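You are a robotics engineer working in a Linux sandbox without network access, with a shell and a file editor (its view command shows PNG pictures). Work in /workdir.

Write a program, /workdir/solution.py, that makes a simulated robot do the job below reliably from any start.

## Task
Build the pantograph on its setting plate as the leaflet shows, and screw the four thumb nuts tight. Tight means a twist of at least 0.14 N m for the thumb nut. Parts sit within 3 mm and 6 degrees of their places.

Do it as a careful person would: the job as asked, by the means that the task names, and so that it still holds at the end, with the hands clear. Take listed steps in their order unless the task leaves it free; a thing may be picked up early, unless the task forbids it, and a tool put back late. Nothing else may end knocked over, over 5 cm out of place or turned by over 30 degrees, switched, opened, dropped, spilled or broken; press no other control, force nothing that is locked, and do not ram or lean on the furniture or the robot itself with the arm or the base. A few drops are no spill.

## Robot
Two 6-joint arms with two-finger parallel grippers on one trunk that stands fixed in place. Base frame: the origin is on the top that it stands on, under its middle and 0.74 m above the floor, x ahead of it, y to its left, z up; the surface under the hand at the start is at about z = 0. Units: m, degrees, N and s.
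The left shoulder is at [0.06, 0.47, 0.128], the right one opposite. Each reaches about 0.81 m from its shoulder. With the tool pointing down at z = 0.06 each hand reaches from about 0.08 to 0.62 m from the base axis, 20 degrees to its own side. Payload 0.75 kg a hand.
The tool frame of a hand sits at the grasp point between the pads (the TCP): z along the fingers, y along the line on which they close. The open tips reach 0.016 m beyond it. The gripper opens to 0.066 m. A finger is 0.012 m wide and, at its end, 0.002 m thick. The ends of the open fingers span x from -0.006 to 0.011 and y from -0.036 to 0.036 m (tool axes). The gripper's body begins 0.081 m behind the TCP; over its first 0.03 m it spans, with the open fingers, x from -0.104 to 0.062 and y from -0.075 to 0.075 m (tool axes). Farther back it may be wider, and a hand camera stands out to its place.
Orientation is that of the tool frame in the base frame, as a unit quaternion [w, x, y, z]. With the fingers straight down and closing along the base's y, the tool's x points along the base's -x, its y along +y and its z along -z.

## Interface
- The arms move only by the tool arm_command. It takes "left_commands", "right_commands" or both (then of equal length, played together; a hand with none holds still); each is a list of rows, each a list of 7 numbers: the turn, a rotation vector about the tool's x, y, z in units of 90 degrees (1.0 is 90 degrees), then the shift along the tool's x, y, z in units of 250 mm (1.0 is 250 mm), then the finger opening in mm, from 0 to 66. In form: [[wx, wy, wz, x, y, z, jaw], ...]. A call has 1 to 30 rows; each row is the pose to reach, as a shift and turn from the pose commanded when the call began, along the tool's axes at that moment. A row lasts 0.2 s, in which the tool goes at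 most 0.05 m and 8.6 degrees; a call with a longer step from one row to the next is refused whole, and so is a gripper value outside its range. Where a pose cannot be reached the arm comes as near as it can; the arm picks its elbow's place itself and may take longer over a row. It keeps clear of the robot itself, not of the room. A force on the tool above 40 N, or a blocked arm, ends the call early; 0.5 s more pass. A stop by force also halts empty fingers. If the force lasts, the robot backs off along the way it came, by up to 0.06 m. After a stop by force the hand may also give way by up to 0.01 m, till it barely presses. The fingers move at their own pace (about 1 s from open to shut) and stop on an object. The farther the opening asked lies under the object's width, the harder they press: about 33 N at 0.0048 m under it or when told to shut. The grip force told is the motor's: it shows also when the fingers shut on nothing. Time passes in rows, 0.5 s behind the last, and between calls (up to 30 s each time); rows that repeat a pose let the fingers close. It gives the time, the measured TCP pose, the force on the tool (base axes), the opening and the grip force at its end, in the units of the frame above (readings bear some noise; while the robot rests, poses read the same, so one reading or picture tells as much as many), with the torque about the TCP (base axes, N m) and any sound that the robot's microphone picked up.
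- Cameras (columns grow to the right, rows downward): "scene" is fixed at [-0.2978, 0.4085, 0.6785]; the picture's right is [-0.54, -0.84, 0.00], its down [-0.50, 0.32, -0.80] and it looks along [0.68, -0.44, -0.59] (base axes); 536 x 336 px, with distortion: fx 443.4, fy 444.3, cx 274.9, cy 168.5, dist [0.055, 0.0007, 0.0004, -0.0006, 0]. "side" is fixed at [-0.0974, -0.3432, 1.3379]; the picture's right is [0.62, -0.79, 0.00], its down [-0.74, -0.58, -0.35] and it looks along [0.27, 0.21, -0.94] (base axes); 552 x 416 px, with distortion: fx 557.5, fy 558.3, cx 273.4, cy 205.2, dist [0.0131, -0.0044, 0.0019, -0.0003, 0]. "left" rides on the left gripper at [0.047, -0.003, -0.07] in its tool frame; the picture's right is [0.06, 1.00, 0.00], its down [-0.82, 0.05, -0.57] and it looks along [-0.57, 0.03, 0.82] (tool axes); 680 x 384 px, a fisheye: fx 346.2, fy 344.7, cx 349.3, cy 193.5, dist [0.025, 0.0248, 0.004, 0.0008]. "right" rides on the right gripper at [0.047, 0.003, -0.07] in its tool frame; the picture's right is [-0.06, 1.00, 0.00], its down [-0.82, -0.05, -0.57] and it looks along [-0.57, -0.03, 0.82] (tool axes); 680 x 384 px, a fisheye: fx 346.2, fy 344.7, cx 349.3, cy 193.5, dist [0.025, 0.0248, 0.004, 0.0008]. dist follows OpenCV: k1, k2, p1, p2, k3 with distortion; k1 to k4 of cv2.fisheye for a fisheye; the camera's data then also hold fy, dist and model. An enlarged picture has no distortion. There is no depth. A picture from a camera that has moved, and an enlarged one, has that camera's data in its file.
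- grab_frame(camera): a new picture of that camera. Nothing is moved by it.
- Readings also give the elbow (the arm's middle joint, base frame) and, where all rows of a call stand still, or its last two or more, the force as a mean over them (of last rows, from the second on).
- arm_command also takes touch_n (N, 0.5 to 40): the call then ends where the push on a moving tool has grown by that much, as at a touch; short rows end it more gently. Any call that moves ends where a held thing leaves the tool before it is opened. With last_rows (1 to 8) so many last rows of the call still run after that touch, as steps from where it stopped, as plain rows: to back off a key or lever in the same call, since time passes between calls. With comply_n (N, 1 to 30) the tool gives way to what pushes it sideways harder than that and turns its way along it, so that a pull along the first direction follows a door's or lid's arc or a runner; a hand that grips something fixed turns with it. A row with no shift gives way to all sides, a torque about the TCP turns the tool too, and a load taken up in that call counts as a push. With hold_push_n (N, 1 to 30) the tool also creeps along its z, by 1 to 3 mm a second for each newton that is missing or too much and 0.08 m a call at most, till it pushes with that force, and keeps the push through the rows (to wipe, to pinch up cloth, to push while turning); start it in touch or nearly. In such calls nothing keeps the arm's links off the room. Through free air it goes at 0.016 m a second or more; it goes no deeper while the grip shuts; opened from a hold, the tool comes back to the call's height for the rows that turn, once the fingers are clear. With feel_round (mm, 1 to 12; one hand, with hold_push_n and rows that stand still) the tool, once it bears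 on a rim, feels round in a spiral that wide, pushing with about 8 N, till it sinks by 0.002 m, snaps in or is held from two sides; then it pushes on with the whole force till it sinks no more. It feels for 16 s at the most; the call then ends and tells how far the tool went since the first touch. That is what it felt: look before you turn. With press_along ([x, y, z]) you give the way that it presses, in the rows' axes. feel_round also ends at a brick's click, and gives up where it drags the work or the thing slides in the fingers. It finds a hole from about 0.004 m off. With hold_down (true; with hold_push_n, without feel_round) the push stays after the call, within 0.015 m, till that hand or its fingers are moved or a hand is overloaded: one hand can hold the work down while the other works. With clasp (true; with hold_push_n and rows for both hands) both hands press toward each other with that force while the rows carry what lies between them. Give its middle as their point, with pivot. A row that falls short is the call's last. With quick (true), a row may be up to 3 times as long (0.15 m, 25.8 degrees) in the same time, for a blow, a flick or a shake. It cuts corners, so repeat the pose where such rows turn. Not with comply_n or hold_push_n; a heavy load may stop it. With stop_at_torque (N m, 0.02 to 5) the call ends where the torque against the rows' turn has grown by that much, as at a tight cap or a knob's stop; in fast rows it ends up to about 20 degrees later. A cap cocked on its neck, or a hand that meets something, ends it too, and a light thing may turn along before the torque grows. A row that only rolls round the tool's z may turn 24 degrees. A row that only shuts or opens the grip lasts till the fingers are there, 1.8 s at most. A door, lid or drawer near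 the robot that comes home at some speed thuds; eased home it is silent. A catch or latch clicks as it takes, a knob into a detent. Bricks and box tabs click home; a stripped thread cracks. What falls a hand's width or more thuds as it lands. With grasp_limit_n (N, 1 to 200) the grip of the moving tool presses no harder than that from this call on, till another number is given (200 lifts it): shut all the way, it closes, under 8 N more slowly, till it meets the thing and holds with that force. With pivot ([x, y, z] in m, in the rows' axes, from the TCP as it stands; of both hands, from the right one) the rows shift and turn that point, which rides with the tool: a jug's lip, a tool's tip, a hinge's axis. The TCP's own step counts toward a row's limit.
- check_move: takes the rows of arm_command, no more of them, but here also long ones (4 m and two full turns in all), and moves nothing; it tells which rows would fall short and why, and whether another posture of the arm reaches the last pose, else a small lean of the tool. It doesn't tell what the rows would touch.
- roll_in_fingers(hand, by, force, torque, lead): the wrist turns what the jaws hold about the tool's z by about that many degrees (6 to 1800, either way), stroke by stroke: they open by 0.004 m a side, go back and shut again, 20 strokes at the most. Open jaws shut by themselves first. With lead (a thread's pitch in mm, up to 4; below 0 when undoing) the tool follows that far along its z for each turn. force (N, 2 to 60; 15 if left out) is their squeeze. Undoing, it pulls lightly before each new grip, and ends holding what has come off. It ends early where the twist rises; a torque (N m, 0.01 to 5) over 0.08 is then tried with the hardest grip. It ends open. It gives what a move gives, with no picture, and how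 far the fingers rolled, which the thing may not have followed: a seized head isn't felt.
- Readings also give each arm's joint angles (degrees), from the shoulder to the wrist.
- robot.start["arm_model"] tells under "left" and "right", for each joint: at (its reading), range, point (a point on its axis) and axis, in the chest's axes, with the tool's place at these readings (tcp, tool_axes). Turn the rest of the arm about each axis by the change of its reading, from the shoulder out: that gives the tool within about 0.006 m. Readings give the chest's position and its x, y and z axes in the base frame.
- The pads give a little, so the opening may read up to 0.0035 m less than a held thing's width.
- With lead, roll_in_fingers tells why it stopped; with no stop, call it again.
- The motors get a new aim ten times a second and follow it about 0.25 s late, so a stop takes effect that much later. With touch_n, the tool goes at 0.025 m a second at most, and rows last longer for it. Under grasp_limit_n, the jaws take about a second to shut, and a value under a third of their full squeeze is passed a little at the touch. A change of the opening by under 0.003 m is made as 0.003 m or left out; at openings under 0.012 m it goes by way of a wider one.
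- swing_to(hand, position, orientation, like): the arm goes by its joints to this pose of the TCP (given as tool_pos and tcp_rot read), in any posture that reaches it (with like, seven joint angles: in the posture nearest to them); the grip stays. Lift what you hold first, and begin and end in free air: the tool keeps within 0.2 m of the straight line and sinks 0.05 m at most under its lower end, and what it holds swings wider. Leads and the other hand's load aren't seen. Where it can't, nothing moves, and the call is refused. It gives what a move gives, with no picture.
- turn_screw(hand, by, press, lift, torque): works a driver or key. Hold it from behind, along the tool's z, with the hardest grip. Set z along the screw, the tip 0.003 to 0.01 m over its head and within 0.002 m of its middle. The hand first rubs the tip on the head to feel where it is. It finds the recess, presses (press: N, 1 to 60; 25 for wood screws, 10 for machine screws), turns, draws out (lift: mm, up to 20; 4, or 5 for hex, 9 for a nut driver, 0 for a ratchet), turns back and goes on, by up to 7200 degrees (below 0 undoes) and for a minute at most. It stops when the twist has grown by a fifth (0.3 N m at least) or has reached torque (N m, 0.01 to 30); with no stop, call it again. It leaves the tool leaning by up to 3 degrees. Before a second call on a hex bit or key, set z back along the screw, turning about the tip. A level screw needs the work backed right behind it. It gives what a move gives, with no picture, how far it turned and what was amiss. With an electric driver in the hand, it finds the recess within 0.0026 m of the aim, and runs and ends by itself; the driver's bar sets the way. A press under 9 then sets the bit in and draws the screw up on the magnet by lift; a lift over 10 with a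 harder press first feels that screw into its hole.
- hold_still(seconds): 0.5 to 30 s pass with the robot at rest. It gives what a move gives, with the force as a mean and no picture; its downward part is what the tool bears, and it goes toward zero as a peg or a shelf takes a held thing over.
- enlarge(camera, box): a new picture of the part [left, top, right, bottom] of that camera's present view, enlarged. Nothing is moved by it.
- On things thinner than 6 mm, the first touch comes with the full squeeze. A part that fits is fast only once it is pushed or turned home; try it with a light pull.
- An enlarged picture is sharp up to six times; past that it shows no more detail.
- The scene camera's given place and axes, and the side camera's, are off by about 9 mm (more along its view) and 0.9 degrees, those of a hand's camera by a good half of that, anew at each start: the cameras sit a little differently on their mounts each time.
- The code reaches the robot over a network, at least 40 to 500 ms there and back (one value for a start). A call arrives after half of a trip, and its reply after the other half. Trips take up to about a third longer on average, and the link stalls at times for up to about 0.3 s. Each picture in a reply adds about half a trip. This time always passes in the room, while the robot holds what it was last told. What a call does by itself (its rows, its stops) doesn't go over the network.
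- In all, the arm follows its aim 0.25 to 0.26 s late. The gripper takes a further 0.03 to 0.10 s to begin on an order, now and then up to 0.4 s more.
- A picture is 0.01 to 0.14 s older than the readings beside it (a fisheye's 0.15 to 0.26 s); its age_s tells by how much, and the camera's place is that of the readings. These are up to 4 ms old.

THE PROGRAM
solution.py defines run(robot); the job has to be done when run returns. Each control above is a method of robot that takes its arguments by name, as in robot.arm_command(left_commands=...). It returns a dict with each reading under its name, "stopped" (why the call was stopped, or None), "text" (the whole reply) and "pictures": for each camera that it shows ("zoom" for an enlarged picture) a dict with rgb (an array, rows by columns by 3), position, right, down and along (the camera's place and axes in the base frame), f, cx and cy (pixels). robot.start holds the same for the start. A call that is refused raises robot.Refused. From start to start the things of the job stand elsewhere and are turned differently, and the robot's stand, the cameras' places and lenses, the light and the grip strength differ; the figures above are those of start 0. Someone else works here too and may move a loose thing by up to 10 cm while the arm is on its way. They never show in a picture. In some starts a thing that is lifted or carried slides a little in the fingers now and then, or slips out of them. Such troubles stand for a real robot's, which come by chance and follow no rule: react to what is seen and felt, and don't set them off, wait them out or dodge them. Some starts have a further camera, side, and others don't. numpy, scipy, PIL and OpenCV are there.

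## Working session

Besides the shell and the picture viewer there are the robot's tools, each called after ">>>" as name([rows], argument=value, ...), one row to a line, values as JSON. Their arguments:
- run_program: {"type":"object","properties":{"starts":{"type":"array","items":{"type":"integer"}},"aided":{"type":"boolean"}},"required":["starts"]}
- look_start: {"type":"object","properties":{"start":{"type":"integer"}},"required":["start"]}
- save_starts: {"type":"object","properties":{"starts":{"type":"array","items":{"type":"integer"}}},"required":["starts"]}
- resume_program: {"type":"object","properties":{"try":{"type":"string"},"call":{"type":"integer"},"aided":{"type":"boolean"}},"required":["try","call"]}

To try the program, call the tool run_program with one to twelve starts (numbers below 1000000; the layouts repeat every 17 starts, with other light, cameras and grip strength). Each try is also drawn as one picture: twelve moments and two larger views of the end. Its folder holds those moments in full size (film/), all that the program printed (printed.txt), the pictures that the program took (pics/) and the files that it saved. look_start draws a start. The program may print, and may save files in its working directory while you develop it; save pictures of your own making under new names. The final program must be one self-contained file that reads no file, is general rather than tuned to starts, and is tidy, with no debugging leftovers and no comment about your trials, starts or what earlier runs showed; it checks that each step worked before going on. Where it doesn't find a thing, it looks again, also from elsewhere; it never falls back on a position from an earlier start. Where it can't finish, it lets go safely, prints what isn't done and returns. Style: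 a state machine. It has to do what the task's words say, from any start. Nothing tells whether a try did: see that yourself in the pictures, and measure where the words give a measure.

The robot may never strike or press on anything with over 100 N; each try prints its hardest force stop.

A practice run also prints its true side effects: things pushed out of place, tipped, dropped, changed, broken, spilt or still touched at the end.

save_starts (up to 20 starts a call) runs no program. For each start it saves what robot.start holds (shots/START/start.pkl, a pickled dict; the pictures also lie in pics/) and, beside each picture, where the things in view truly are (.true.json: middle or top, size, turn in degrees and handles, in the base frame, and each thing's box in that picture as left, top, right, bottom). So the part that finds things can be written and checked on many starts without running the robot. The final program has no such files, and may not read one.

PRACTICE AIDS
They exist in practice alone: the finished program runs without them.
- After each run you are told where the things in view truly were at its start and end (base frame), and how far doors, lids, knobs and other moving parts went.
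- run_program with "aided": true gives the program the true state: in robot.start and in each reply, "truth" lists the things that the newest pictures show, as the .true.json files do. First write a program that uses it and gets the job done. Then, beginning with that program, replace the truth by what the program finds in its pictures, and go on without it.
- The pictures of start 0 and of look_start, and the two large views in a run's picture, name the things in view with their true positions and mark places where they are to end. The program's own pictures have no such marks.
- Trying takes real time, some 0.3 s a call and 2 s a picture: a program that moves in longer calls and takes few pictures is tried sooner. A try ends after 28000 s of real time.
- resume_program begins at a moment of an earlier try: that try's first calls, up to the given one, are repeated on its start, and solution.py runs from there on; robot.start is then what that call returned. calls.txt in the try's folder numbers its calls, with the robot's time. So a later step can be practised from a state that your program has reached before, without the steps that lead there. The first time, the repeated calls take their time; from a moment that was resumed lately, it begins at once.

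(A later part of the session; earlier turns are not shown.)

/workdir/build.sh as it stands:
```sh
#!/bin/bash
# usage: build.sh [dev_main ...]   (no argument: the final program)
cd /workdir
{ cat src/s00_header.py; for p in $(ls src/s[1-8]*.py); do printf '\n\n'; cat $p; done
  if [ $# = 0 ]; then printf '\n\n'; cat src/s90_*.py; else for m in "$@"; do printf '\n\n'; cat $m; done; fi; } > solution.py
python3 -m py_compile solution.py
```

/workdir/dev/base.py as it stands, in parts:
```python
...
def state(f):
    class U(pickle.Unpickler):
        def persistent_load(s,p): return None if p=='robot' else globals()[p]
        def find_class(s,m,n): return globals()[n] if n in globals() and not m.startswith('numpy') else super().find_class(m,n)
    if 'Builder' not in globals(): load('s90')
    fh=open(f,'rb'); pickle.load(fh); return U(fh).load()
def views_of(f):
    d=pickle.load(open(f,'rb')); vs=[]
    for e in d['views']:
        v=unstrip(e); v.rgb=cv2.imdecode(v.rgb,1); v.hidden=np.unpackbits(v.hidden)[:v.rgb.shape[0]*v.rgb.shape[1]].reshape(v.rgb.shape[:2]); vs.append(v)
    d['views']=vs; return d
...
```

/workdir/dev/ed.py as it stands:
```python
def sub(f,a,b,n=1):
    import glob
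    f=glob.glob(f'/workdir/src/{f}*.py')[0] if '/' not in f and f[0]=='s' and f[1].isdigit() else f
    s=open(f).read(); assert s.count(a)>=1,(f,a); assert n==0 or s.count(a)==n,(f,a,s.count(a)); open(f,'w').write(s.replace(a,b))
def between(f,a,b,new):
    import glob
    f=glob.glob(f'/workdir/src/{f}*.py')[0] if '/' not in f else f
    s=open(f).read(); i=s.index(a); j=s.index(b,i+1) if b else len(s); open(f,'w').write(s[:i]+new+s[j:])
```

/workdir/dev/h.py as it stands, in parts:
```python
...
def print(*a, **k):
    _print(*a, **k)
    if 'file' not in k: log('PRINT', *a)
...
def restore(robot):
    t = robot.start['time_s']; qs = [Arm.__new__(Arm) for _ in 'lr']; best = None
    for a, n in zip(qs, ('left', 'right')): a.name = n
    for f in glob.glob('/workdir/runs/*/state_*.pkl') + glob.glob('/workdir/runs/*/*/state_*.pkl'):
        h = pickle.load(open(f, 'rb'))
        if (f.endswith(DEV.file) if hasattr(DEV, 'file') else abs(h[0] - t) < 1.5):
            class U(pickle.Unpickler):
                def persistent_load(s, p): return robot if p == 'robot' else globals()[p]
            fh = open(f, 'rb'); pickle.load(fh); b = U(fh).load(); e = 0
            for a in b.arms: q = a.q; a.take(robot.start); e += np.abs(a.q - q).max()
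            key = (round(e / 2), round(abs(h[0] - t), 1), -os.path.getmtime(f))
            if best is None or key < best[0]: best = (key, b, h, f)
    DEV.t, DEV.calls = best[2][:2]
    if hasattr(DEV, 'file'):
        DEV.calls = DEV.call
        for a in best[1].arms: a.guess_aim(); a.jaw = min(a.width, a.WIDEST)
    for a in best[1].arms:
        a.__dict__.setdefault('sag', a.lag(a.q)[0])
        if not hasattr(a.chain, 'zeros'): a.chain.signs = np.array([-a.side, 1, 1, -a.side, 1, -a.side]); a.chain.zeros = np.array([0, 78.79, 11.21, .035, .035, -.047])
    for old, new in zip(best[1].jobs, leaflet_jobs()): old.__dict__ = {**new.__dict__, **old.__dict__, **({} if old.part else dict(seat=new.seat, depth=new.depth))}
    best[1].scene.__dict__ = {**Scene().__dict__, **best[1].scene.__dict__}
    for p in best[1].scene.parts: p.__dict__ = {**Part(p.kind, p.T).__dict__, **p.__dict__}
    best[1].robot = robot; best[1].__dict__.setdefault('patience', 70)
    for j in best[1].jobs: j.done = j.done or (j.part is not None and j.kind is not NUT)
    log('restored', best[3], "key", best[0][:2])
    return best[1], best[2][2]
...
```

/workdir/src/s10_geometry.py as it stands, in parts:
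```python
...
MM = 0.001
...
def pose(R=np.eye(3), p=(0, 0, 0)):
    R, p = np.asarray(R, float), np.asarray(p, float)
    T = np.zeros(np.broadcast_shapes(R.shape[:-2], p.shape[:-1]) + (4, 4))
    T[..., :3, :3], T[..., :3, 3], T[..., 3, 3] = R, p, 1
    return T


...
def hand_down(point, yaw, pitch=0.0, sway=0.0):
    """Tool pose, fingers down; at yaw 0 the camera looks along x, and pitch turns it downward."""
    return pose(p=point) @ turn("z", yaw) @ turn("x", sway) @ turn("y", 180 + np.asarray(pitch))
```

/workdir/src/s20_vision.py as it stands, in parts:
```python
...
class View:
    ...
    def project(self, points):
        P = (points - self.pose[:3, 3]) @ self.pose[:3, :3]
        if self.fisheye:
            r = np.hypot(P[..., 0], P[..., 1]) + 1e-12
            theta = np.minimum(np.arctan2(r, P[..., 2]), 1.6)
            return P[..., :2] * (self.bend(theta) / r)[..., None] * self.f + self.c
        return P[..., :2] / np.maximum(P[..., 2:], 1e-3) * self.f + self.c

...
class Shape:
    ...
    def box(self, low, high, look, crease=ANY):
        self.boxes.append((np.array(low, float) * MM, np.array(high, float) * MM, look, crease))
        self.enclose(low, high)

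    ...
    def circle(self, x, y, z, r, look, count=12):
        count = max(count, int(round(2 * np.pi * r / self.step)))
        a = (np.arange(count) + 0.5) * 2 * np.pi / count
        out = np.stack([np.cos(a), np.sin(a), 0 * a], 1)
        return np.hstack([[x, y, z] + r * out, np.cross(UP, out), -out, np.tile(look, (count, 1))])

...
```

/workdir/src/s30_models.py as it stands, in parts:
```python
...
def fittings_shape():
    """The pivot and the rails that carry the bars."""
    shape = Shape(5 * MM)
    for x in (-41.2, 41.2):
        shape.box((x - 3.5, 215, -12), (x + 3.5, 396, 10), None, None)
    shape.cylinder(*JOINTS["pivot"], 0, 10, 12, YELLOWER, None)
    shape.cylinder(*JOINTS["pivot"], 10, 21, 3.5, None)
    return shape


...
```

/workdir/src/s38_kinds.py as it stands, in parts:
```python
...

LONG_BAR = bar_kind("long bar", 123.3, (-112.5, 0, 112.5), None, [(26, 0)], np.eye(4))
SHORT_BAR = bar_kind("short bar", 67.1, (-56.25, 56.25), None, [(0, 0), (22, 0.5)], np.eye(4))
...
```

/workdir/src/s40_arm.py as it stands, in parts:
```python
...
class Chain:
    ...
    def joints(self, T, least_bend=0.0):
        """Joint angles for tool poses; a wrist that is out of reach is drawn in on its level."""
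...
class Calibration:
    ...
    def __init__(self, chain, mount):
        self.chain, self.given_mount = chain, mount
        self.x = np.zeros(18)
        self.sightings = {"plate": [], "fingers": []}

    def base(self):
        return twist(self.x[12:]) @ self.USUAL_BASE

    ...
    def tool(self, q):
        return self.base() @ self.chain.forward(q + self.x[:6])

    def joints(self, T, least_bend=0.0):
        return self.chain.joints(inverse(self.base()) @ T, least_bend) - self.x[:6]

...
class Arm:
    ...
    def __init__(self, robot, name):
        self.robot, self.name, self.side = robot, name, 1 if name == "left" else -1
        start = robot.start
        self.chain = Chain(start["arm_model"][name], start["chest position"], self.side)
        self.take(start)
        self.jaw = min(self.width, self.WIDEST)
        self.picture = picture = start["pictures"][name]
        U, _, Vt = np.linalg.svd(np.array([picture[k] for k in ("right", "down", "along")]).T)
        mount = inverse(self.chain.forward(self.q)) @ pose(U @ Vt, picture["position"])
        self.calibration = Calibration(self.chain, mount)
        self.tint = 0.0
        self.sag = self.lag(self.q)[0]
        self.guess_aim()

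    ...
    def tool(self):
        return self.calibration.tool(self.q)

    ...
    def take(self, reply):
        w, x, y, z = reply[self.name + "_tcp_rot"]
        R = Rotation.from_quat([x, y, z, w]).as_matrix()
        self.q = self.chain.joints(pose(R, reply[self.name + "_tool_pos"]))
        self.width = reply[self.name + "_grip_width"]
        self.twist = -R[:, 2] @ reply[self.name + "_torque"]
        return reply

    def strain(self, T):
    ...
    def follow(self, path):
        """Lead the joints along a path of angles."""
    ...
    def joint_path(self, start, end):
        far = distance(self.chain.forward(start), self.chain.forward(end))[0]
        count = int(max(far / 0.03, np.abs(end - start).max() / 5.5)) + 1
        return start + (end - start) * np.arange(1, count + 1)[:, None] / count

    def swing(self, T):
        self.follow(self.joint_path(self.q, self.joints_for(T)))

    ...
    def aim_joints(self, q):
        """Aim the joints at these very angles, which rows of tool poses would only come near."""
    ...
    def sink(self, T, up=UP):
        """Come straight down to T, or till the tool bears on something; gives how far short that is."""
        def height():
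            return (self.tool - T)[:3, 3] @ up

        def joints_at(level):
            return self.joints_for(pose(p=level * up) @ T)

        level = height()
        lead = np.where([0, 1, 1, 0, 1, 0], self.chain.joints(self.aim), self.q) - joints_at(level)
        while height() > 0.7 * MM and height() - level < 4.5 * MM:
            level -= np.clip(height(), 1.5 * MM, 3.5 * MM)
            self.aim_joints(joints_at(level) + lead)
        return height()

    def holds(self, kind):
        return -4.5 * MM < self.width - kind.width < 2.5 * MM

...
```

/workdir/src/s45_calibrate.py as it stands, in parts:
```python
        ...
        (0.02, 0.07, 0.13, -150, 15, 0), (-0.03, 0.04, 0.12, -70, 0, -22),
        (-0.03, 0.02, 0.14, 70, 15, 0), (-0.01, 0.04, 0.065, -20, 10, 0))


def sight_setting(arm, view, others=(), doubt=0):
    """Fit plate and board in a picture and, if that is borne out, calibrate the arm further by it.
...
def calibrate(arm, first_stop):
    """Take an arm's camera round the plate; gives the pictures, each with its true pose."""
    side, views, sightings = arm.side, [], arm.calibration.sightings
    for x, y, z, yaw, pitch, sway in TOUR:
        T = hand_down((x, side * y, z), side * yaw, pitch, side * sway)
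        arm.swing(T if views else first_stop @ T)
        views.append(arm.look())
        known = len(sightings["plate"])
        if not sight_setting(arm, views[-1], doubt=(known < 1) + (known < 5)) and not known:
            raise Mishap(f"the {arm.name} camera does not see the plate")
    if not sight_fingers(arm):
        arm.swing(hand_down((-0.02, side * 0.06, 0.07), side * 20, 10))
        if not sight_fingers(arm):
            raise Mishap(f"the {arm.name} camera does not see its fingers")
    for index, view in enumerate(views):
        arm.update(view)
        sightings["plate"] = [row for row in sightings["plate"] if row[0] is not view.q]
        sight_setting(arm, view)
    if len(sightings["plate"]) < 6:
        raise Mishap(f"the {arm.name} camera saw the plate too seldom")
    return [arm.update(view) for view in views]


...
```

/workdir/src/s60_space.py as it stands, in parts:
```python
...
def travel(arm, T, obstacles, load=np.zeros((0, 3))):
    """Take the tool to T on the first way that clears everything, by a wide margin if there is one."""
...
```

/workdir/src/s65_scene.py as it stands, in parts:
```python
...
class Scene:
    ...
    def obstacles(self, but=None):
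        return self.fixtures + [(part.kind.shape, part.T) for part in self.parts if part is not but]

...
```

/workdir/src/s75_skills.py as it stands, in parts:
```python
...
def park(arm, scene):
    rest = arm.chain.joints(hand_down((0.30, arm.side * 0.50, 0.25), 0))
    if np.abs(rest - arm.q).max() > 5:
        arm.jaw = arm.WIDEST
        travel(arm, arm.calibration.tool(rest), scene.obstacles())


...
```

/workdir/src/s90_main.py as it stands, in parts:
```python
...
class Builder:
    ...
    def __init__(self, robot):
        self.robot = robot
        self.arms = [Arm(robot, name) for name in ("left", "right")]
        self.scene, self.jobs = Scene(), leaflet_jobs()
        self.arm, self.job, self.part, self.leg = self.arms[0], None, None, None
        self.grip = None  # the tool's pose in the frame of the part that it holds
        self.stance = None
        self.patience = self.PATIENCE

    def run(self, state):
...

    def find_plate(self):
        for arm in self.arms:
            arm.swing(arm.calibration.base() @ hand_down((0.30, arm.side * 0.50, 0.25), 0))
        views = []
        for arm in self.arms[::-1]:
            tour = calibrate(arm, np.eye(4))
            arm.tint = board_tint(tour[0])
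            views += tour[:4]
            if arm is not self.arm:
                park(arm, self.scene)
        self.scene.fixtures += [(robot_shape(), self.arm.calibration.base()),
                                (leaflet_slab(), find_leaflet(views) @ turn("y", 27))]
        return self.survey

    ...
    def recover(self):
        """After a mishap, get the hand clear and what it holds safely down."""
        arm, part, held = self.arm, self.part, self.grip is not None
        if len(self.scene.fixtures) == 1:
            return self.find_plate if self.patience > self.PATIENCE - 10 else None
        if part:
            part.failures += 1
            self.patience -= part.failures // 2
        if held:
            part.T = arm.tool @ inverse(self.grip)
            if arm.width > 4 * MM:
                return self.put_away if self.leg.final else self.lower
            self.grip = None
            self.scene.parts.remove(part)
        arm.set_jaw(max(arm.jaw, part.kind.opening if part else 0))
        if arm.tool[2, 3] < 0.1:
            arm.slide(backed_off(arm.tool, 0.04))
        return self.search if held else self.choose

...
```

View /workdir/tmp/a.png

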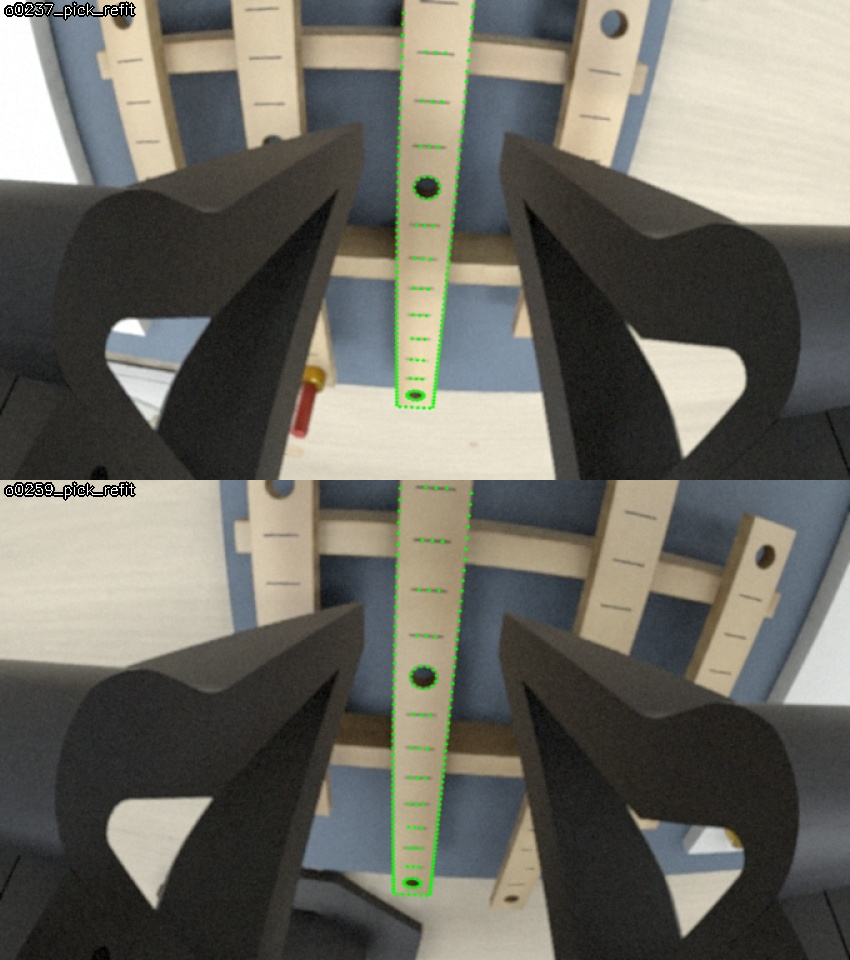

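```bash
cd /workdir && cat dev/base.py | head -60; cat > dev/a31.py <<'EOF'
exec(open('/workdir/dev/base.py').read())
import sys, pickle, glob
ims=[]
for f in ['runs/045_start6/v0237_pick.pkl','runs/045_start6/v0259_pick.pkl']+glob.glob('runs/045_start19/v022*_pick.pkl')+glob.glob('runs/045_start8/v024*_pick.pkl'):
    vs,d=views_of(f) if isinstance(views_of(f),tuple) else (views_of(f),None)
    v=vs[0]; im=v.rgb[:,:,::-1].copy()
    for x in (-44.7,-37.7,37.7,44.7):
        P=np.stack([np.full(60,x),np.linspace(215,396,60),np.full(60,10)],-1)*MM
        for p in v.project(P): cv2.circle(im,tuple(int(a*16) for a in p),10,(0,0,255),-1,cv2.LINE_AA,4)
    ims.append(im)
cv2.imwrite('tmp/a.png',np.vstack([np.hstack(ims[:2]),np.hstack(ims[2:4])]))
EOF
python3 dev/a31.py
```

```text
import numpy as np, cv2, glob, pickle, json, time, os, sys, copy
from scipy.spatial.transform import Rotation
from scipy.optimize import least_squares
np.set_printoptions(precision=2,suppress=True,linewidth=200)
def load(*names):
    for n in names:
        f=glob.glob(f'/workdir/src/{n}*.py')[0]; exec(compile(open(f).read(),f,'exec'),globals())
load(*[os.path.basename(f)[:3] for f in sorted(glob.glob('/workdir/src/s[0-8]*.py'))])
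def pic(view,z=1,g=.7):
    im=(255*(view.rgb[:,:,::-1]/255.)**g).astype(np.uint8)
    if z!=1: im=cv2.resize(im,None,fx=z,fy=z,interpolation=cv2.INTER_CUBIC)
    return np.ascontiguousarray(im)
def draw(view,shape,T,others=(),im=None,col=(0,255,0),z=1,r=14):
    if im is None: im=pic(view,z)
    rows=visible_edges(view.pose[:3,3],shape,T,others); uv,n=project_edges(view,T,rows)
    for p,ok in zip(uv,view.shows(uv)):
        if ok: cv2.circle(im,tuple(int(round(((a+.5)*z-.5)*16)) for a in p),r,col,-1,cv2.LINE_AA,4)
    return im
def sheet(ims,cols,size=None,f='/workdir/tmp/a.png'):
    if size: ims=[cv2.resize(i,size,interpolation=cv2.INTER_AREA) for i in ims]
    ims=list(ims)+[np.zeros_like(ims[0])]*(-len(ims)%cols)
    cv2.imwrite(f,np.vstack([np.hstack(ims[i:i+cols]) for i in range(0,len(ims),cols)]))
def label(im,t,y=16,s=.5): cv2.putText(im,t,(4,y),0,s,(0,0,0),3); cv2.putText(im,t,(4,y),0,s,(255,255,255),1); return im
class Fake:
    def __init__(s,n=0): s.start=pickle.load(open(f'/workdir/shots/{n}/start.pkl','rb'))
def unstrip(d):
    v=View.__new__(View); v.__dict__.update(d); v.blurred={}; return v
def dataset(path):
    d=pickle.load(open(f'/workdir/runs/{path}/log.pkl','rb'))
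    for e in d['log']:
        v=unstrip(e['view']); v.rgb=cv2.imdecode(v.rgb,1); v.hidden=np.zeros(v.rgb.shape[:2],np.uint8); e['v']=v
    return d
def calibrated(path):
    d=dataset(path); r=pickle.load(open(f'/workdir/runs/{path}/recal.pkl','rb')); d['W']=r['W']
    for e,(P,T) in zip(d['log'],r['poses']):
        e['v'].pose=P; e['tool']=T
        for s in (-1,1): e['v'].hide(apply(T,finger_outline(e['width'],s)),.006)
    return d
SETS=['010_start52','010_start70','011_start34','011_start88','011_start142','011_start161','011_start236']
def state(f):
    class U(pickle.Unpickler):
        def persistent_load(s,p): return None if p=='robot' else globals()[p]
        def find_class(s,m,n): return globals()[n] if n in globals() and not m.startswith('numpy') else super().find_class(m,n)
    if 'Builder' not in globals(): load('s90')
    fh=open(f,'rb'); pickle.load(fh); return U(fh).load()
def views_of(f):
    d=pickle.load(open(f,'rb')); vs=[]
    for e in d['views']:
        v=unstrip(e); v.rgb=cv2.imdecode(v.rgb,1); v.hidden=np.unpackbits(v.hidden)[:v.rgb.shape[0]*v.rgb.shape[1]].reshape(v.rgb.shape[:2]); vs.append(v)
    d['views']=vs; return d
def plot(series,title='',size=(300,260)):
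    im=np.full((size[1],size[0],3),255,np.uint8); X=np.concatenate([s[0] for s in series]); Y=np.concatenate([s[1] for s in series])
    x0,x1=np.percentile(X,[1,99]); y0,y1=np.percentile(Y,[1,99]); x0-=.05*(x1-x0); x1+=.05*(x1-x0); y0-=.05*(y1-y0); y1+=.05*(y1-y0)
    f=lambda x,y:(int(30+(x-x0)/(x1-x0+1e-9)*(size[0]-35)),int(size[1]-16-(y-y0)/(y1-y0+1e-9)*(size[1]-32)))
    st=lambda r:min([s for s in (.01,.02,.05,.1,.2,.5,1,2,5,10,20,50,100,200,500) if r/s<8]+[1000])
    for x in np.arange(np.ceil(x0/st(x1-x0)),x1/st(x1-x0))*st(x1-x0): cv2.line(im,f(x,y0),f(x,y1),(120,)*3 if x==0 else (220,)*3); cv2.putText(im,'%.3g'%x,(f(x,y0)[0]-10,size[1]-3),0,.33,(0,0,0))
    for y in np.arange(np.ceil(y0/st(y1-y0)),y1/st(y1-y0))*st(y1-y0): cv2.line(im,f(x0,y),f(x1,y),(120,)*3 if y==0 else (220,)*3); cv2.putText(im,'%.3g'%y,(0,f(x0,y)[1]+3),0,.33,(0,0,0))
    for (xs,ys),c in zip(series,((255,0,0),(0,0,255),(0,150,0),(200,0,200),(0,150,200))):
        for x,y in zip(xs,ys): cv2.circle(im,f(x,y),1,c,-1)
    cv2.putText(im,title,(30,11),0,.42,(0,0,0)); return imTraceback (most recent call last):
  File "/workdir/dev/a31.py", line 6, in <module>
    v=vs[0]; im=v.rgb[:,:,::-1].copy()
      ~~^^^
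KeyError: 0
```

View /workdir/tmp/a.png

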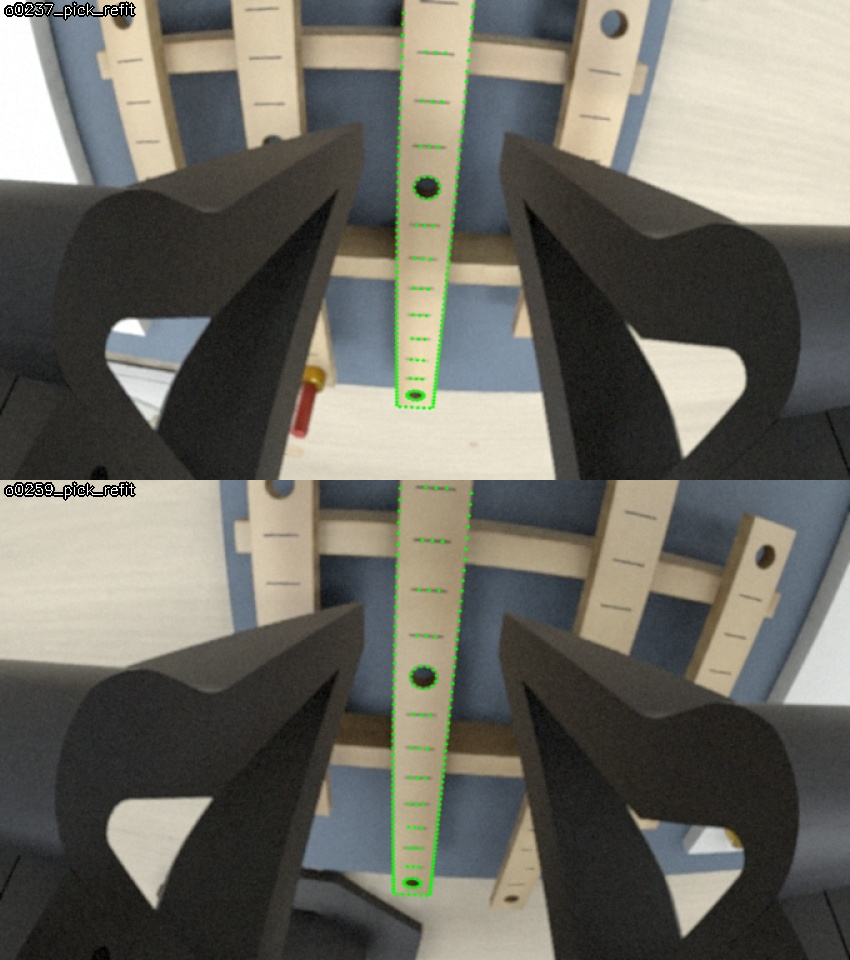

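```bash
cd /workdir && sed -i "s/    vs,d=.*/    vs=views_of(f)['views']/" dev/a31.py && python3 dev/a31.py; cat > dev/a32.py <<'EOF'
exec(open('/workdir/dev/base.py').read())
for f in sorted(glob.glob('runs/04[45]_*/state_*_carry.pkl')):
    b=state(f)
    if b.part.kind is LONG_BAR:
        print(f, b.leg.grasp[:3,3]*1e3, b.leg.grasp[:3,0], 'tool x', (b.part.T@b.leg.like@b.leg.grasp)[:3,3]*1e3,(b.part.T@b.leg.like@b.leg.grasp)[:3,0])
EOF
python3 dev/a32.py
```

```text
runs/044_start1/state_0275_carry.pkl [26. -0. 15.] [ 1. -0. -0.] tool x [-26.14 330.61  24.9 ] [-1. -0. -0.]
runs/044_start11/state_0255_carry.pkl [26. -0. 15.] [ 1. -0. -0.] tool x [-26.2  330.29  24.96] [-1.  0. -0.]
runs/044_start3/state_0238_carry.pkl [26. -0. 15.] [ 1. -0. -0.] tool x [-25.97 330.09  24.78] [-1.  0.  0.]
runs/044_start30/state_0257_carry.pkl [26. -0. 15.] [ 1. -0. -0.] tool x [-26.06 330.13  24.67] [-1.  0. -0.]
runs/045_start19/state_0233_carry.pkl [26. -0. 15.] [ 1. -0. -0.] tool x [-25.97 330.41  24.49] [-1.  0.  0.]
runs/045_start6/state_0271_carry.pkl [26. -0. 15.] [ 1. -0. -0.] tool x [ 25.87 337.1   25.05] [1.   0.02 0.  ]
runs/045_start8/state_0257_carry.pkl [26. -0. 15.] [ 1. -0. -0.] tool x [-25.8  330.34  24.48] [-1. -0. -0.]
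runs/045_start9/state_0232_carry.pkl [26. -0. 15.] [ 1. -0. -0.] tool x [-26.04 330.25  25.47] [-1. -0.  0.]
```

View /workdir/tmp/a.png

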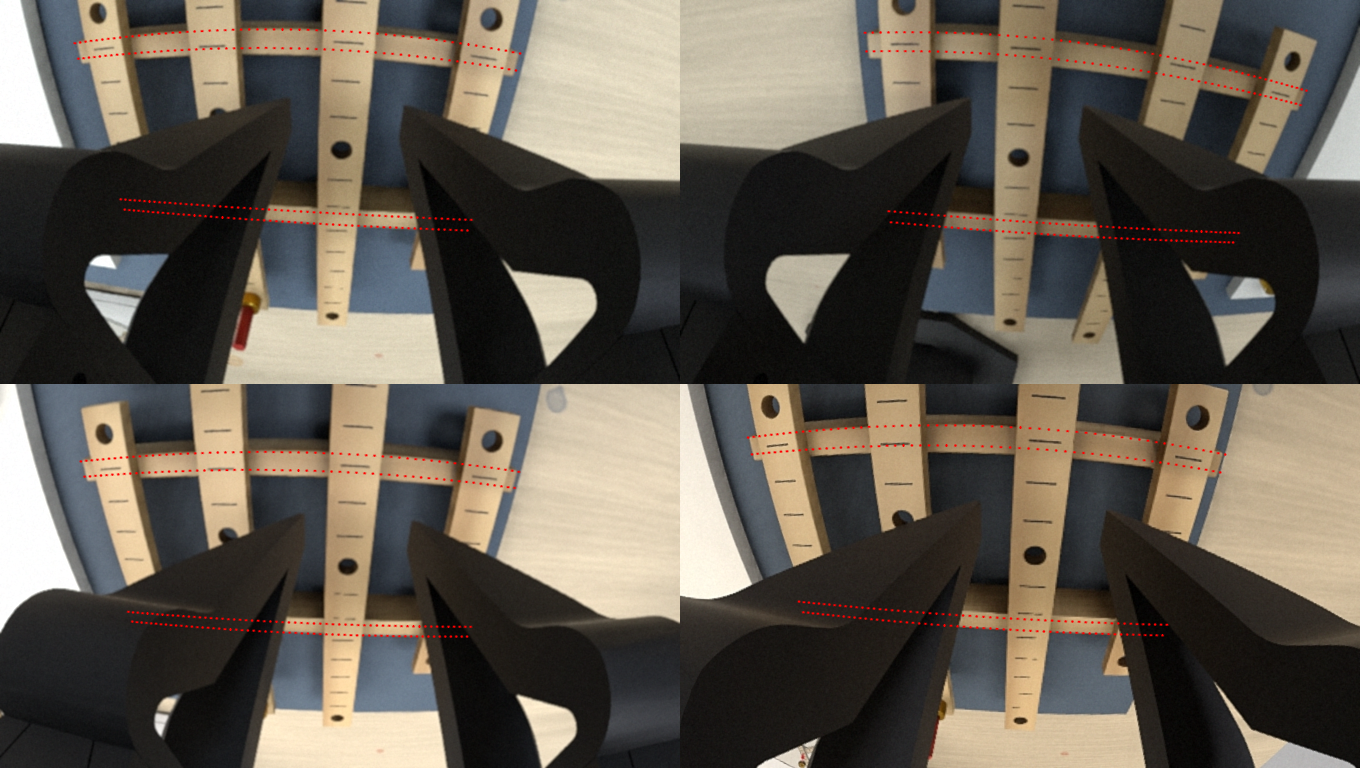

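```bash
cd /workdir && cp -r src old/src_ctx7 && cat > tmp/e.py <<'EOF'
exec(open('/workdir/dev/ed.py').read())
sub('s30','''    for x in (-41.2, 41.2):
        shape.box((x - 3.5, 215, -12), (x + 3.5, 396, 10), None, None)''','''    for x in (-40, 40):
        shape.box((x - 5, 215, -12), (x + 5, 396, 10), None, None)''')
sub('s38','None, [(26, 0)], np.eye(4))','None, [(22, 0)], np.eye(4))')
sub('s40','''        self.twist = -R[:, 2] @ reply[self.name + "_torque"]
        return reply
''','''        self.twist = -R[:, 2] @ reply[self.name + "_torque"]
        self.push = reply[self.name + "_contact_force"][2]
''')
between('s40','        level = height()\n','    def holds','''        level, most = height(), max(self.push, 4) + 12
        lead = np.where([0, 1, 1, 0, 1, 0], self.chain.joints(self.aim), self.q) - joints_at(level)
        while height() > 0.7 * MM and height() - level < 4.5 * MM and self.push < most:
            level -= np.clip(height(), 1.5 * MM, 3.5 * MM)
            self.aim_joints(joints_at(level) + lead)
        if self.push >= most:
            self.aim_joints(joints_at(height()) + lead)
        return height()

''')
sub('s40','''        self.chain, self.given_mount = chain, mount
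        self.x = np.zeros(18)''','''        self.chain, self.given_mount = chain, mount
        self.forget()

    def forget(self):
        self.x = np.zeros(18)''')
sub('s45','''    """Take an arm's camera round the plate; gives the pictures, each with its true pose."""
''','''    """Take an arm's camera round the plate; gives the pictures, each with its true pose."""
    arm.calibration.forget()
''')
sub('s45','''arm.swing(T if views else first_stop @ T)''','''arm.swing(T if views else pose(p=np.multiply(first_stop, (1, side, 1))) @ T)''')
sub('s45','''(-0.01, 0.04, 0.065, -20, 10, 0))
''','''(-0.01, 0.04, 0.065, -20, 10, 0))
# Shifts of the tour's first stop, tried one after the other till the plate is seen.
FIRST_STOPS = ((0, 0, 0), (-0.04, 0.03, 0.05), (0.02, 0.08, 0), (-0.02, -0.05, -0.03), (0, 0.02, -0.06))
''')
sub('s90','''        self.stance = None
''','''        self.stance = None
        self.first_stops = list(FIRST_STOPS)
''')
sub('s90','''    def find_plate(self):
        for arm in self.arms:
            arm.swing(arm.calibration.base() @ hand_down((0.30, arm.side * 0.50, 0.25), 0))
        views = []
        for arm in self.arms[::-1]:
            tour = calibrate(arm, np.eye(4))''','''    def find_plate(self):
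        """Calibrate each arm on the plate, and see where the leaflet stands."""
        first_stop, views = self.first_stops.pop(0), []
        for arm in self.arms:
            arm.follow(arm.joint_path(arm.q, arm.rest))
        for arm in self.arms[::-1]:
            tour = calibrate(arm, first_stop)''')
sub('s90','return self.find_plate if self.patience > self.PATIENCE - 10 else None','return self.find_plate if self.first_stops else None')
sub('s75','''    rest = arm.chain.joints(hand_down((0.30, arm.side * 0.50, 0.25), 0))
    if np.abs(rest - arm.q).max() > 5:
        arm.jaw = arm.WIDEST
        travel(arm, arm.calibration.tool(rest), scene.obstacles())''','''    if np.abs(arm.rest - arm.q).max() > 5:
        arm.jaw = arm.WIDEST
        travel(arm, arm.calibration.tool(arm.rest), scene.obstacles())''')
sub('s40','''        self.take(start)
''','''        self.rest = self.chain.joints(hand_down((0.30, self.side * 0.50, 0.25), 0))
        self.take(start)
''')
EOF
python3 tmp/e.py && sed -i "s/        a.__dict__.setdefault('sag', a.lag(a.q)\[0\])/        a.__dict__.setdefault('sag', a.lag(a.q)[0]); a.__dict__.setdefault('rest', a.chain.joints(hand_down((0.30, a.side * 0.50, 0.25), 0)))/" dev/h.py && ./build.sh src/s90_main.py dev/h.py; for s in 221 239 243 245 250 252 253 271 256 262 265; do echo -n "$s:$((s%17)) "; done
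```

```text
221:0 239:1 243:5 245:7 250:12 252:14 253:15 271:16 256:1 262:7 265:10 
```

>>> run_program(starts=[221,239,242,243,250,252])

```text
start 221: the program ran to its end; ended at 1409 s after 948 calls; force stops 0; side effects: none; picture: runs/046_start221/film.png
truly, at the start (base frame, m): long bar middle [0.328, 0.284, 0.035], turned 7.0 degrees; short bar middle [0.339, 0.19, 0.035], turned 7.0 degrees; pencil bar middle [0.321, 0.235, 0.043], turned 7.0 degrees; short bar middle [0.322, 0.332, 0.035], turned 7.0 degrees; joint post middle [0.221, -0.201, 0.024], turned -130.0 degrees; joint post middle [0.497, -0.295, 0.028], turned 8.0 degrees; joint post middle [0.353, -0.448, 0.028], turned 46.0 degrees; joint post middle [0.298, -0.264, 0.028], turned -164.0 degrees; thumb nut middle [0.306, -0.433, 0.015], turned -64.0 degrees; thumb nut middle [0.264, -0.321, 0.015], turned -24.0 degrees; thumb nut middle [0.455, -0.33, 0.015], turned 84.0 degrees; thumb nut middle [0.554, -0.3, 0.011], turned 155.0 degrees; setting plate middle [0.366, -0.044, 0.026], turned -83.0 degrees; pantograph board middle [0.366, -0.044, 0.016], turned -83.0 degrees; pantograph leaflet middle [0.631, -0.028, 0.133], turned -83.0 degrees
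truly, at the end (base frame, m): long bar middle [0.357, 0.03, 0.035], turned -35.0 degrees; short bar middle [0.329, -0.087, 0.034], turned -35.0 degrees; pencil bar middle [0.375, -0.119, 0.05], turned -131.0 degrees; short bar middle [0.321, -0.012, 0.041], turned -131.0 degrees; joint post middle [0.283, -0.054, 0.034], turned -175.0 degrees; joint post middle [0.375, -0.118, 0.034], turned 5.0 degrees; joint post middle [0.357, 0.031, 0.034], turned 95.0 degrees; joint post middle [0.449, -0.034, 0.034], turned -175.0 degrees; thumb nut middle [0.357, 0.031, 0.051], turned 7.0 degrees; thumb nut middle [0.449, -0.034, 0.051], turned 0.0 degrees; thumb nut middle [0.375, -0.118, 0.051], turned 124.0 degrees; thumb nut middle [0.283, -0.054, 0.051], turned -114.0 degrees
The pantograph is built and its nuts are tight.

start 239: the program ran to its end; ended at 1864 s after 1008 calls; force stops 0; side effects: none; picture: runs/046_start239/film.png
truly, at the start (base frame, m): long bar middle [0.371, 0.296, 0.035], turned -4.0 degrees; short bar middle [0.365, 0.201, 0.035], turned -4.0 degrees; pencil bar middle [0.356, 0.249, 0.043], turned -4.0 degrees; short bar middle [0.374, 0.344, 0.035], turned -4.0 degrees; joint post middle [0.331, -0.354, 0.028], turned 119.0 degrees; joint post middle [0.401, -0.478, 0.011], turned 156.0 degrees; joint post middle [0.261, -0.251, 0.028], turned -21.0 degrees; joint post middle [0.38, -0.384, 0.028], turned -125.0 degrees; thumb nut middle [0.17, -0.375, 0.01], turned 27.0 degrees; thumb nut middle [0.19, -0.284, 0.015], turned 45.0 degrees; thumb nut middle [0.469, -0.392, 0.015], turned 122.0 degrees; thumb nut middle [0.448, -0.344, 0.015], turned -59.0 degrees; setting plate middle [0.35, -0.034, 0.026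], turned -94.0 degrees; pantograph board middle [0.35, -0.034, 0.016], turned -94.0 degrees; pantograph leaflet middle [0.625, -0.135, 0.133], turned -94.0 degrees
truly, at the end (base frame, m): long bar middle [0.355, 0.041, 0.035], turned -46.0 degrees; short bar middle [0.305, -0.069, 0.034], turned -46.0 degrees; pencil bar middle [0.345, -0.109, 0.05], turned -142.0 degrees; short bar middle [0.311, 0.006, 0.041], turned 39.0 degrees; joint post middle [0.433, -0.039, 0.034], turned 174.0 degrees; joint post middle [0.267, -0.028, 0.034], turned 84.0 degrees; joint post middle [0.345, -0.108, 0.034], turned -6.0 degrees; joint post middle [0.355, 0.041, 0.034], turned -96.0 degrees; thumb nut middle [0.355, 0.041, 0.051], turned 179.0 degrees; thumb nut middle [0.267, -0.028, 0.051], turned 58.0 degrees; thumb nut middle [0.345, -0.108, 0.051], turned 180.0 degrees; thumb nut middle [0.433, -0.039, 0.051], turned -22.0 degrees
The pantograph is built and its nuts are tight.

start 242: the program ran to its end; ended at 1590 s after 1088 calls; force stops 0; side effects: none; picture: runs/046_start242/film.png
truly, at the start (base frame, m): long bar middle [0.345, 0.355, 0.035], turned 0.0 degrees; short bar middle [0.345, 0.26, 0.035], turned 0.0 degrees; pencil bar middle [0.333, 0.307, 0.043], turned 0.0 degrees; short bar middle [0.345, 0.403, 0.035], turned 0.0 degrees; joint post middle [0.483, -0.381, 0.028], turned 151.0 degrees; joint post middle [0.167, -0.167, 0.011], turned 178.0 degrees; joint post middle [0.168, -0.111, 0.011], turned 73.0 degrees; joint post middle [0.293, -0.374, 0.028], turned -71.0 degrees; thumb nut middle [0.19, -0.329, 0.01], turned 129.0 degrees; thumb nut middle [0.19, -0.28, 0.009], turned -120.0 degrees; thumb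 nut middle [0.483, -0.288, 0.015], turned -22.0 degrees; thumb nut middle [0.398, -0.384, 0.015], turned -176.0 degrees; setting plate middle [0.347, 0.025, 0.026], turned -90.0 degrees; pantograph board middle [0.347, 0.025, 0.016], turned -90.0 degrees; pantograph leaflet middle [0.618, 0.02, 0.133], turned -90.0 degrees
truly, at the end (base frame, m): long bar middle [0.347, 0.1, 0.035], turned -42.0 degrees; short bar middle [0.306, -0.013, 0.034], turned -42.0 degrees; pencil bar middle [0.347, -0.05, 0.05], turned -138.0 degrees; short bar middle [0.305, 0.063, 0.041], turned -138.0 degrees; joint post middle [0.264, 0.025, 0.034], turned 178.0 degrees; joint post middle [0.347, 0.101, 0.034], turned 88.0 degrees; joint post middle [0.347, -0.049, 0.034], turned -1.0 degrees; joint post middle [0.43, 0.026, 0.034], turned -1.0 degrees; thumb nut middle [0.43, 0.026, 0.051], turned 46.0 degrees; thumb nut middle [0.347, -0.049, 0.051], turned 152.0 degrees; thumb nut middle [0.264, 0.025, 0.051], turned 32.0 degrees; thumb nut middle [0.347, 0.101, 0.051], turned -121.0 degrees
carry: no free way for the right arm
The pantograph is built and its nuts are tight.

start 243: the program ran to its end; ended at 1570 s after 1004 calls; force stops 0; side effects: none; picture: runs/046_start243/film.png
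truly, at the start (base frame, m): long bar middle [0.322, 0.366, 0.035], turned 1.0 degrees; short bar middle [0.324, 0.271, 0.035], turned 1.0 degrees; pencil bar middle [0.311, 0.318, 0.043], turned 1.0 degrees; short bar middle [0.322, 0.414, 0.035], turned 1.0 degrees; joint post middle [0.248, -0.178, 0.028], turned -77.0 degrees; joint post middle [0.398, -0.335, 0.028], turned -31.0 degrees; joint post middle [0.449, -0.222, 0.028], turned 44.0 degrees; joint post middle [0.323, -0.401, 0.011], turned 108.0 degrees; thumb nut middle [0.137, -0.314, 0.006], turned -23.0 degrees; thumb nut middle [0.089, -0.244, 0.006], turned 56.0 degrees; thumb nut middle [0.403, -0.218, 0.015], turned -63.0 degrees; thumb nut middle [0.452, -0.318, 0.015], turned -94.0 degrees; setting plate middle [0.327, 0.036, 0.026], turned -89.0 degrees; pantograph board middle [0.327, 0.036, 0.016], turned -89.0 degrees; pantograph leaflet middle [0.605, 0.04, 0.133], turned -89.0 degrees
truly, at the end (base frame, m): long bar middle [0.326, 0.11, 0.035], turned -41.0 degrees; short bar middle [0.286, -0.003, 0.034], turned -41.0 degrees; pencil bar middle [0.328, -0.04, 0.05], turned -137.0 degrees; short bar middle [0.285, 0.072, 0.041], turned -137.0 degrees; joint post middle [0.411, 0.037, 0.034], turned -91.0 degrees; joint post middle [0.326, 0.111, 0.034], turned -1.0 degrees; joint post middle [0.328, -0.039, 0.034], turned 89.0 degrees; joint post middle [0.244, 0.034, 0.034], turned 179.0 degrees; thumb nut middle [0.326, 0.111, 0.051], turned -140.0 degrees; thumb nut middle [0.411, 0.037, 0.051], turned 77.0 degrees; thumb nut middle [0.328, -0.039, 0.051], turned -44.0 degrees; thumb nut middle [0.244, 0.034, 0.051], turned -43.0 degrees
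seat: the post cannot be put there as it is held
The pantograph is built and its nuts are tight.

start 250: the program ran to its end; ended at 1593 s after 1061 calls; force stops 0; side effects: none; picture: runs/046_start250/film.png
truly, at the start (base frame, m): long bar middle [0.297, 0.319, 0.035], turned 6.0 degrees; short bar middle [0.307, 0.225, 0.035], turned 6.0 degrees; pencil bar middle [0.29, 0.27, 0.043], turned 6.0 degrees; short bar middle [0.291, 0.367, 0.035], turned 6.0 degrees; joint post middle [0.357, -0.381, 0.028], turned -79.0 degrees; joint post middle [0.441, -0.251, 0.028], turned -154.0 degrees; joint post middle [0.2, -0.171, 0.028], turned -149.0 degrees; joint post middle [0.231, -0.224, 0.028], turned -96.0 degrees; thumb nut middle [0.147, -0.305, 0.006], turned 125.0 degrees; thumb nut middle [0.057, -0.319, 0.006], turned -87.0 degrees; thumb nut middle [0.494, -0.248, 0.015], turned -122.0 degrees; thumb nut middle [0.401, -0.311, 0.015], turned -39.0 degrees; setting plate middle [0.332, -0.009, 0.026], turned -84.0 degrees; pantograph board middle [0.332, -0.009, 0.016], turned -84.0 degrees; pantograph leaflet middle [0.595, 0.017, 0.133], turned -83.0 degrees
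truly, at the end (base frame, m): long bar middle [0.324, 0.065, 0.035], turned -36.0 degrees; short bar middle [0.294, -0.052, 0.034], turned -36.0 degrees; pencil bar middle [0.339, -0.085, 0.05], turned -132.0 degrees; short bar middle [0.286, 0.023, 0.041], turned -132.0 degrees; joint post middle [0.249, -0.018, 0.034], turned 4.0 degrees; joint post middle [0.339, -0.084, 0.034], turned -176.0 degrees; joint post middle [0.414, -0.001, 0.034], turned -176.0 degrees; joint post middle [0.324, 0.065, 0.034], turned -86.0 degrees; thumb nut middle [0.339, -0.084, 0.051], turned 124.0 degrees; thumb nut middle [0.414, -0.001, 0.051], turned 12.0 degrees; thumb nut middle [0.249, -0.018, 0.051], turned -69.0 degrees; thumb nut middle [0.324, 0.065, 0.051], turned 7.0 degrees
The pantograph is built and its nuts are tight.

start 252: the program ran to its end; ended at 1564 s after 1001 calls; force stops 0; side effects: none; picture: runs/046_start252/film.png
truly, at the start (base frame, m): long bar middle [0.355, 0.348, 0.035], turned -2.0 degrees; short bar middle [0.352, 0.253, 0.035], turned -2.0 degrees; pencil bar middle [0.298, 0.313, 0.043], turned 0.0 degrees; short bar middle [0.357, 0.396, 0.035], turned -2.0 degrees; joint post middle [0.206, 0.107, 0.028], turned 26.0 degrees; joint post middle [0.443, -0.361, 0.028], turned 109.0 degrees; joint post middle [0.342, -0.196, 0.028], turned -140.0 degrees; joint post middle [0.424, -0.287, 0.028], turned -144.0 degrees; thumb nut middle [0.263, -0.27, 0.015], turned -103.0 degrees; thumb nut middle [0.274, -0.342, 0.015], turned -82.0 degrees; thumb nut middle [0.367, -0.356, 0.015], turned 86.0 degrees; thumb nut middle [0.295, -0.214, 0.015], turned 61.0 degrees; setting plate middle [0.343, 0.018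, 0.026], turned -92.0 degrees; pantograph board middle [0.343, 0.018, 0.016], turned -92.0 degrees; pantograph leaflet middle [0.613, -0.038, 0.133], turned -90.0 degrees
truly, at the end (base frame, m): long bar middle [0.346, 0.093, 0.035], turned -44.0 degrees; short bar middle [0.301, -0.018, 0.034], turned -44.0 degrees; pencil bar middle [0.341, -0.057, 0.05], turned -140.0 degrees; short bar middle [0.303, 0.058, 0.041], turned -140.0 degrees; joint post middle [0.26, 0.022, 0.034], turned -4.0 degrees; joint post middle [0.346, 0.093, 0.034], turned 176.0 degrees; joint post middle [0.427, 0.015, 0.034], turned -94.0 degrees; joint post middle [0.341, -0.056, 0.034], turned -94.0 degrees; thumb nut middle [0.427, 0.015, 0.051], turned -94.0 degrees; thumb nut middle [0.26, 0.022, 0.051], turned -33.0 degrees; thumb nut middle [0.341, -0.056, 0.051], turned 129.0 degrees; thumb nut middle [0.346, 0.093, 0.051], turned 85.0 degrees
carry: the left arm stopped: stopped in row 5 (left hand): the held thing left the tool; the commanded pose is now the measured one
The pantograph is built and its nuts are tight.
```

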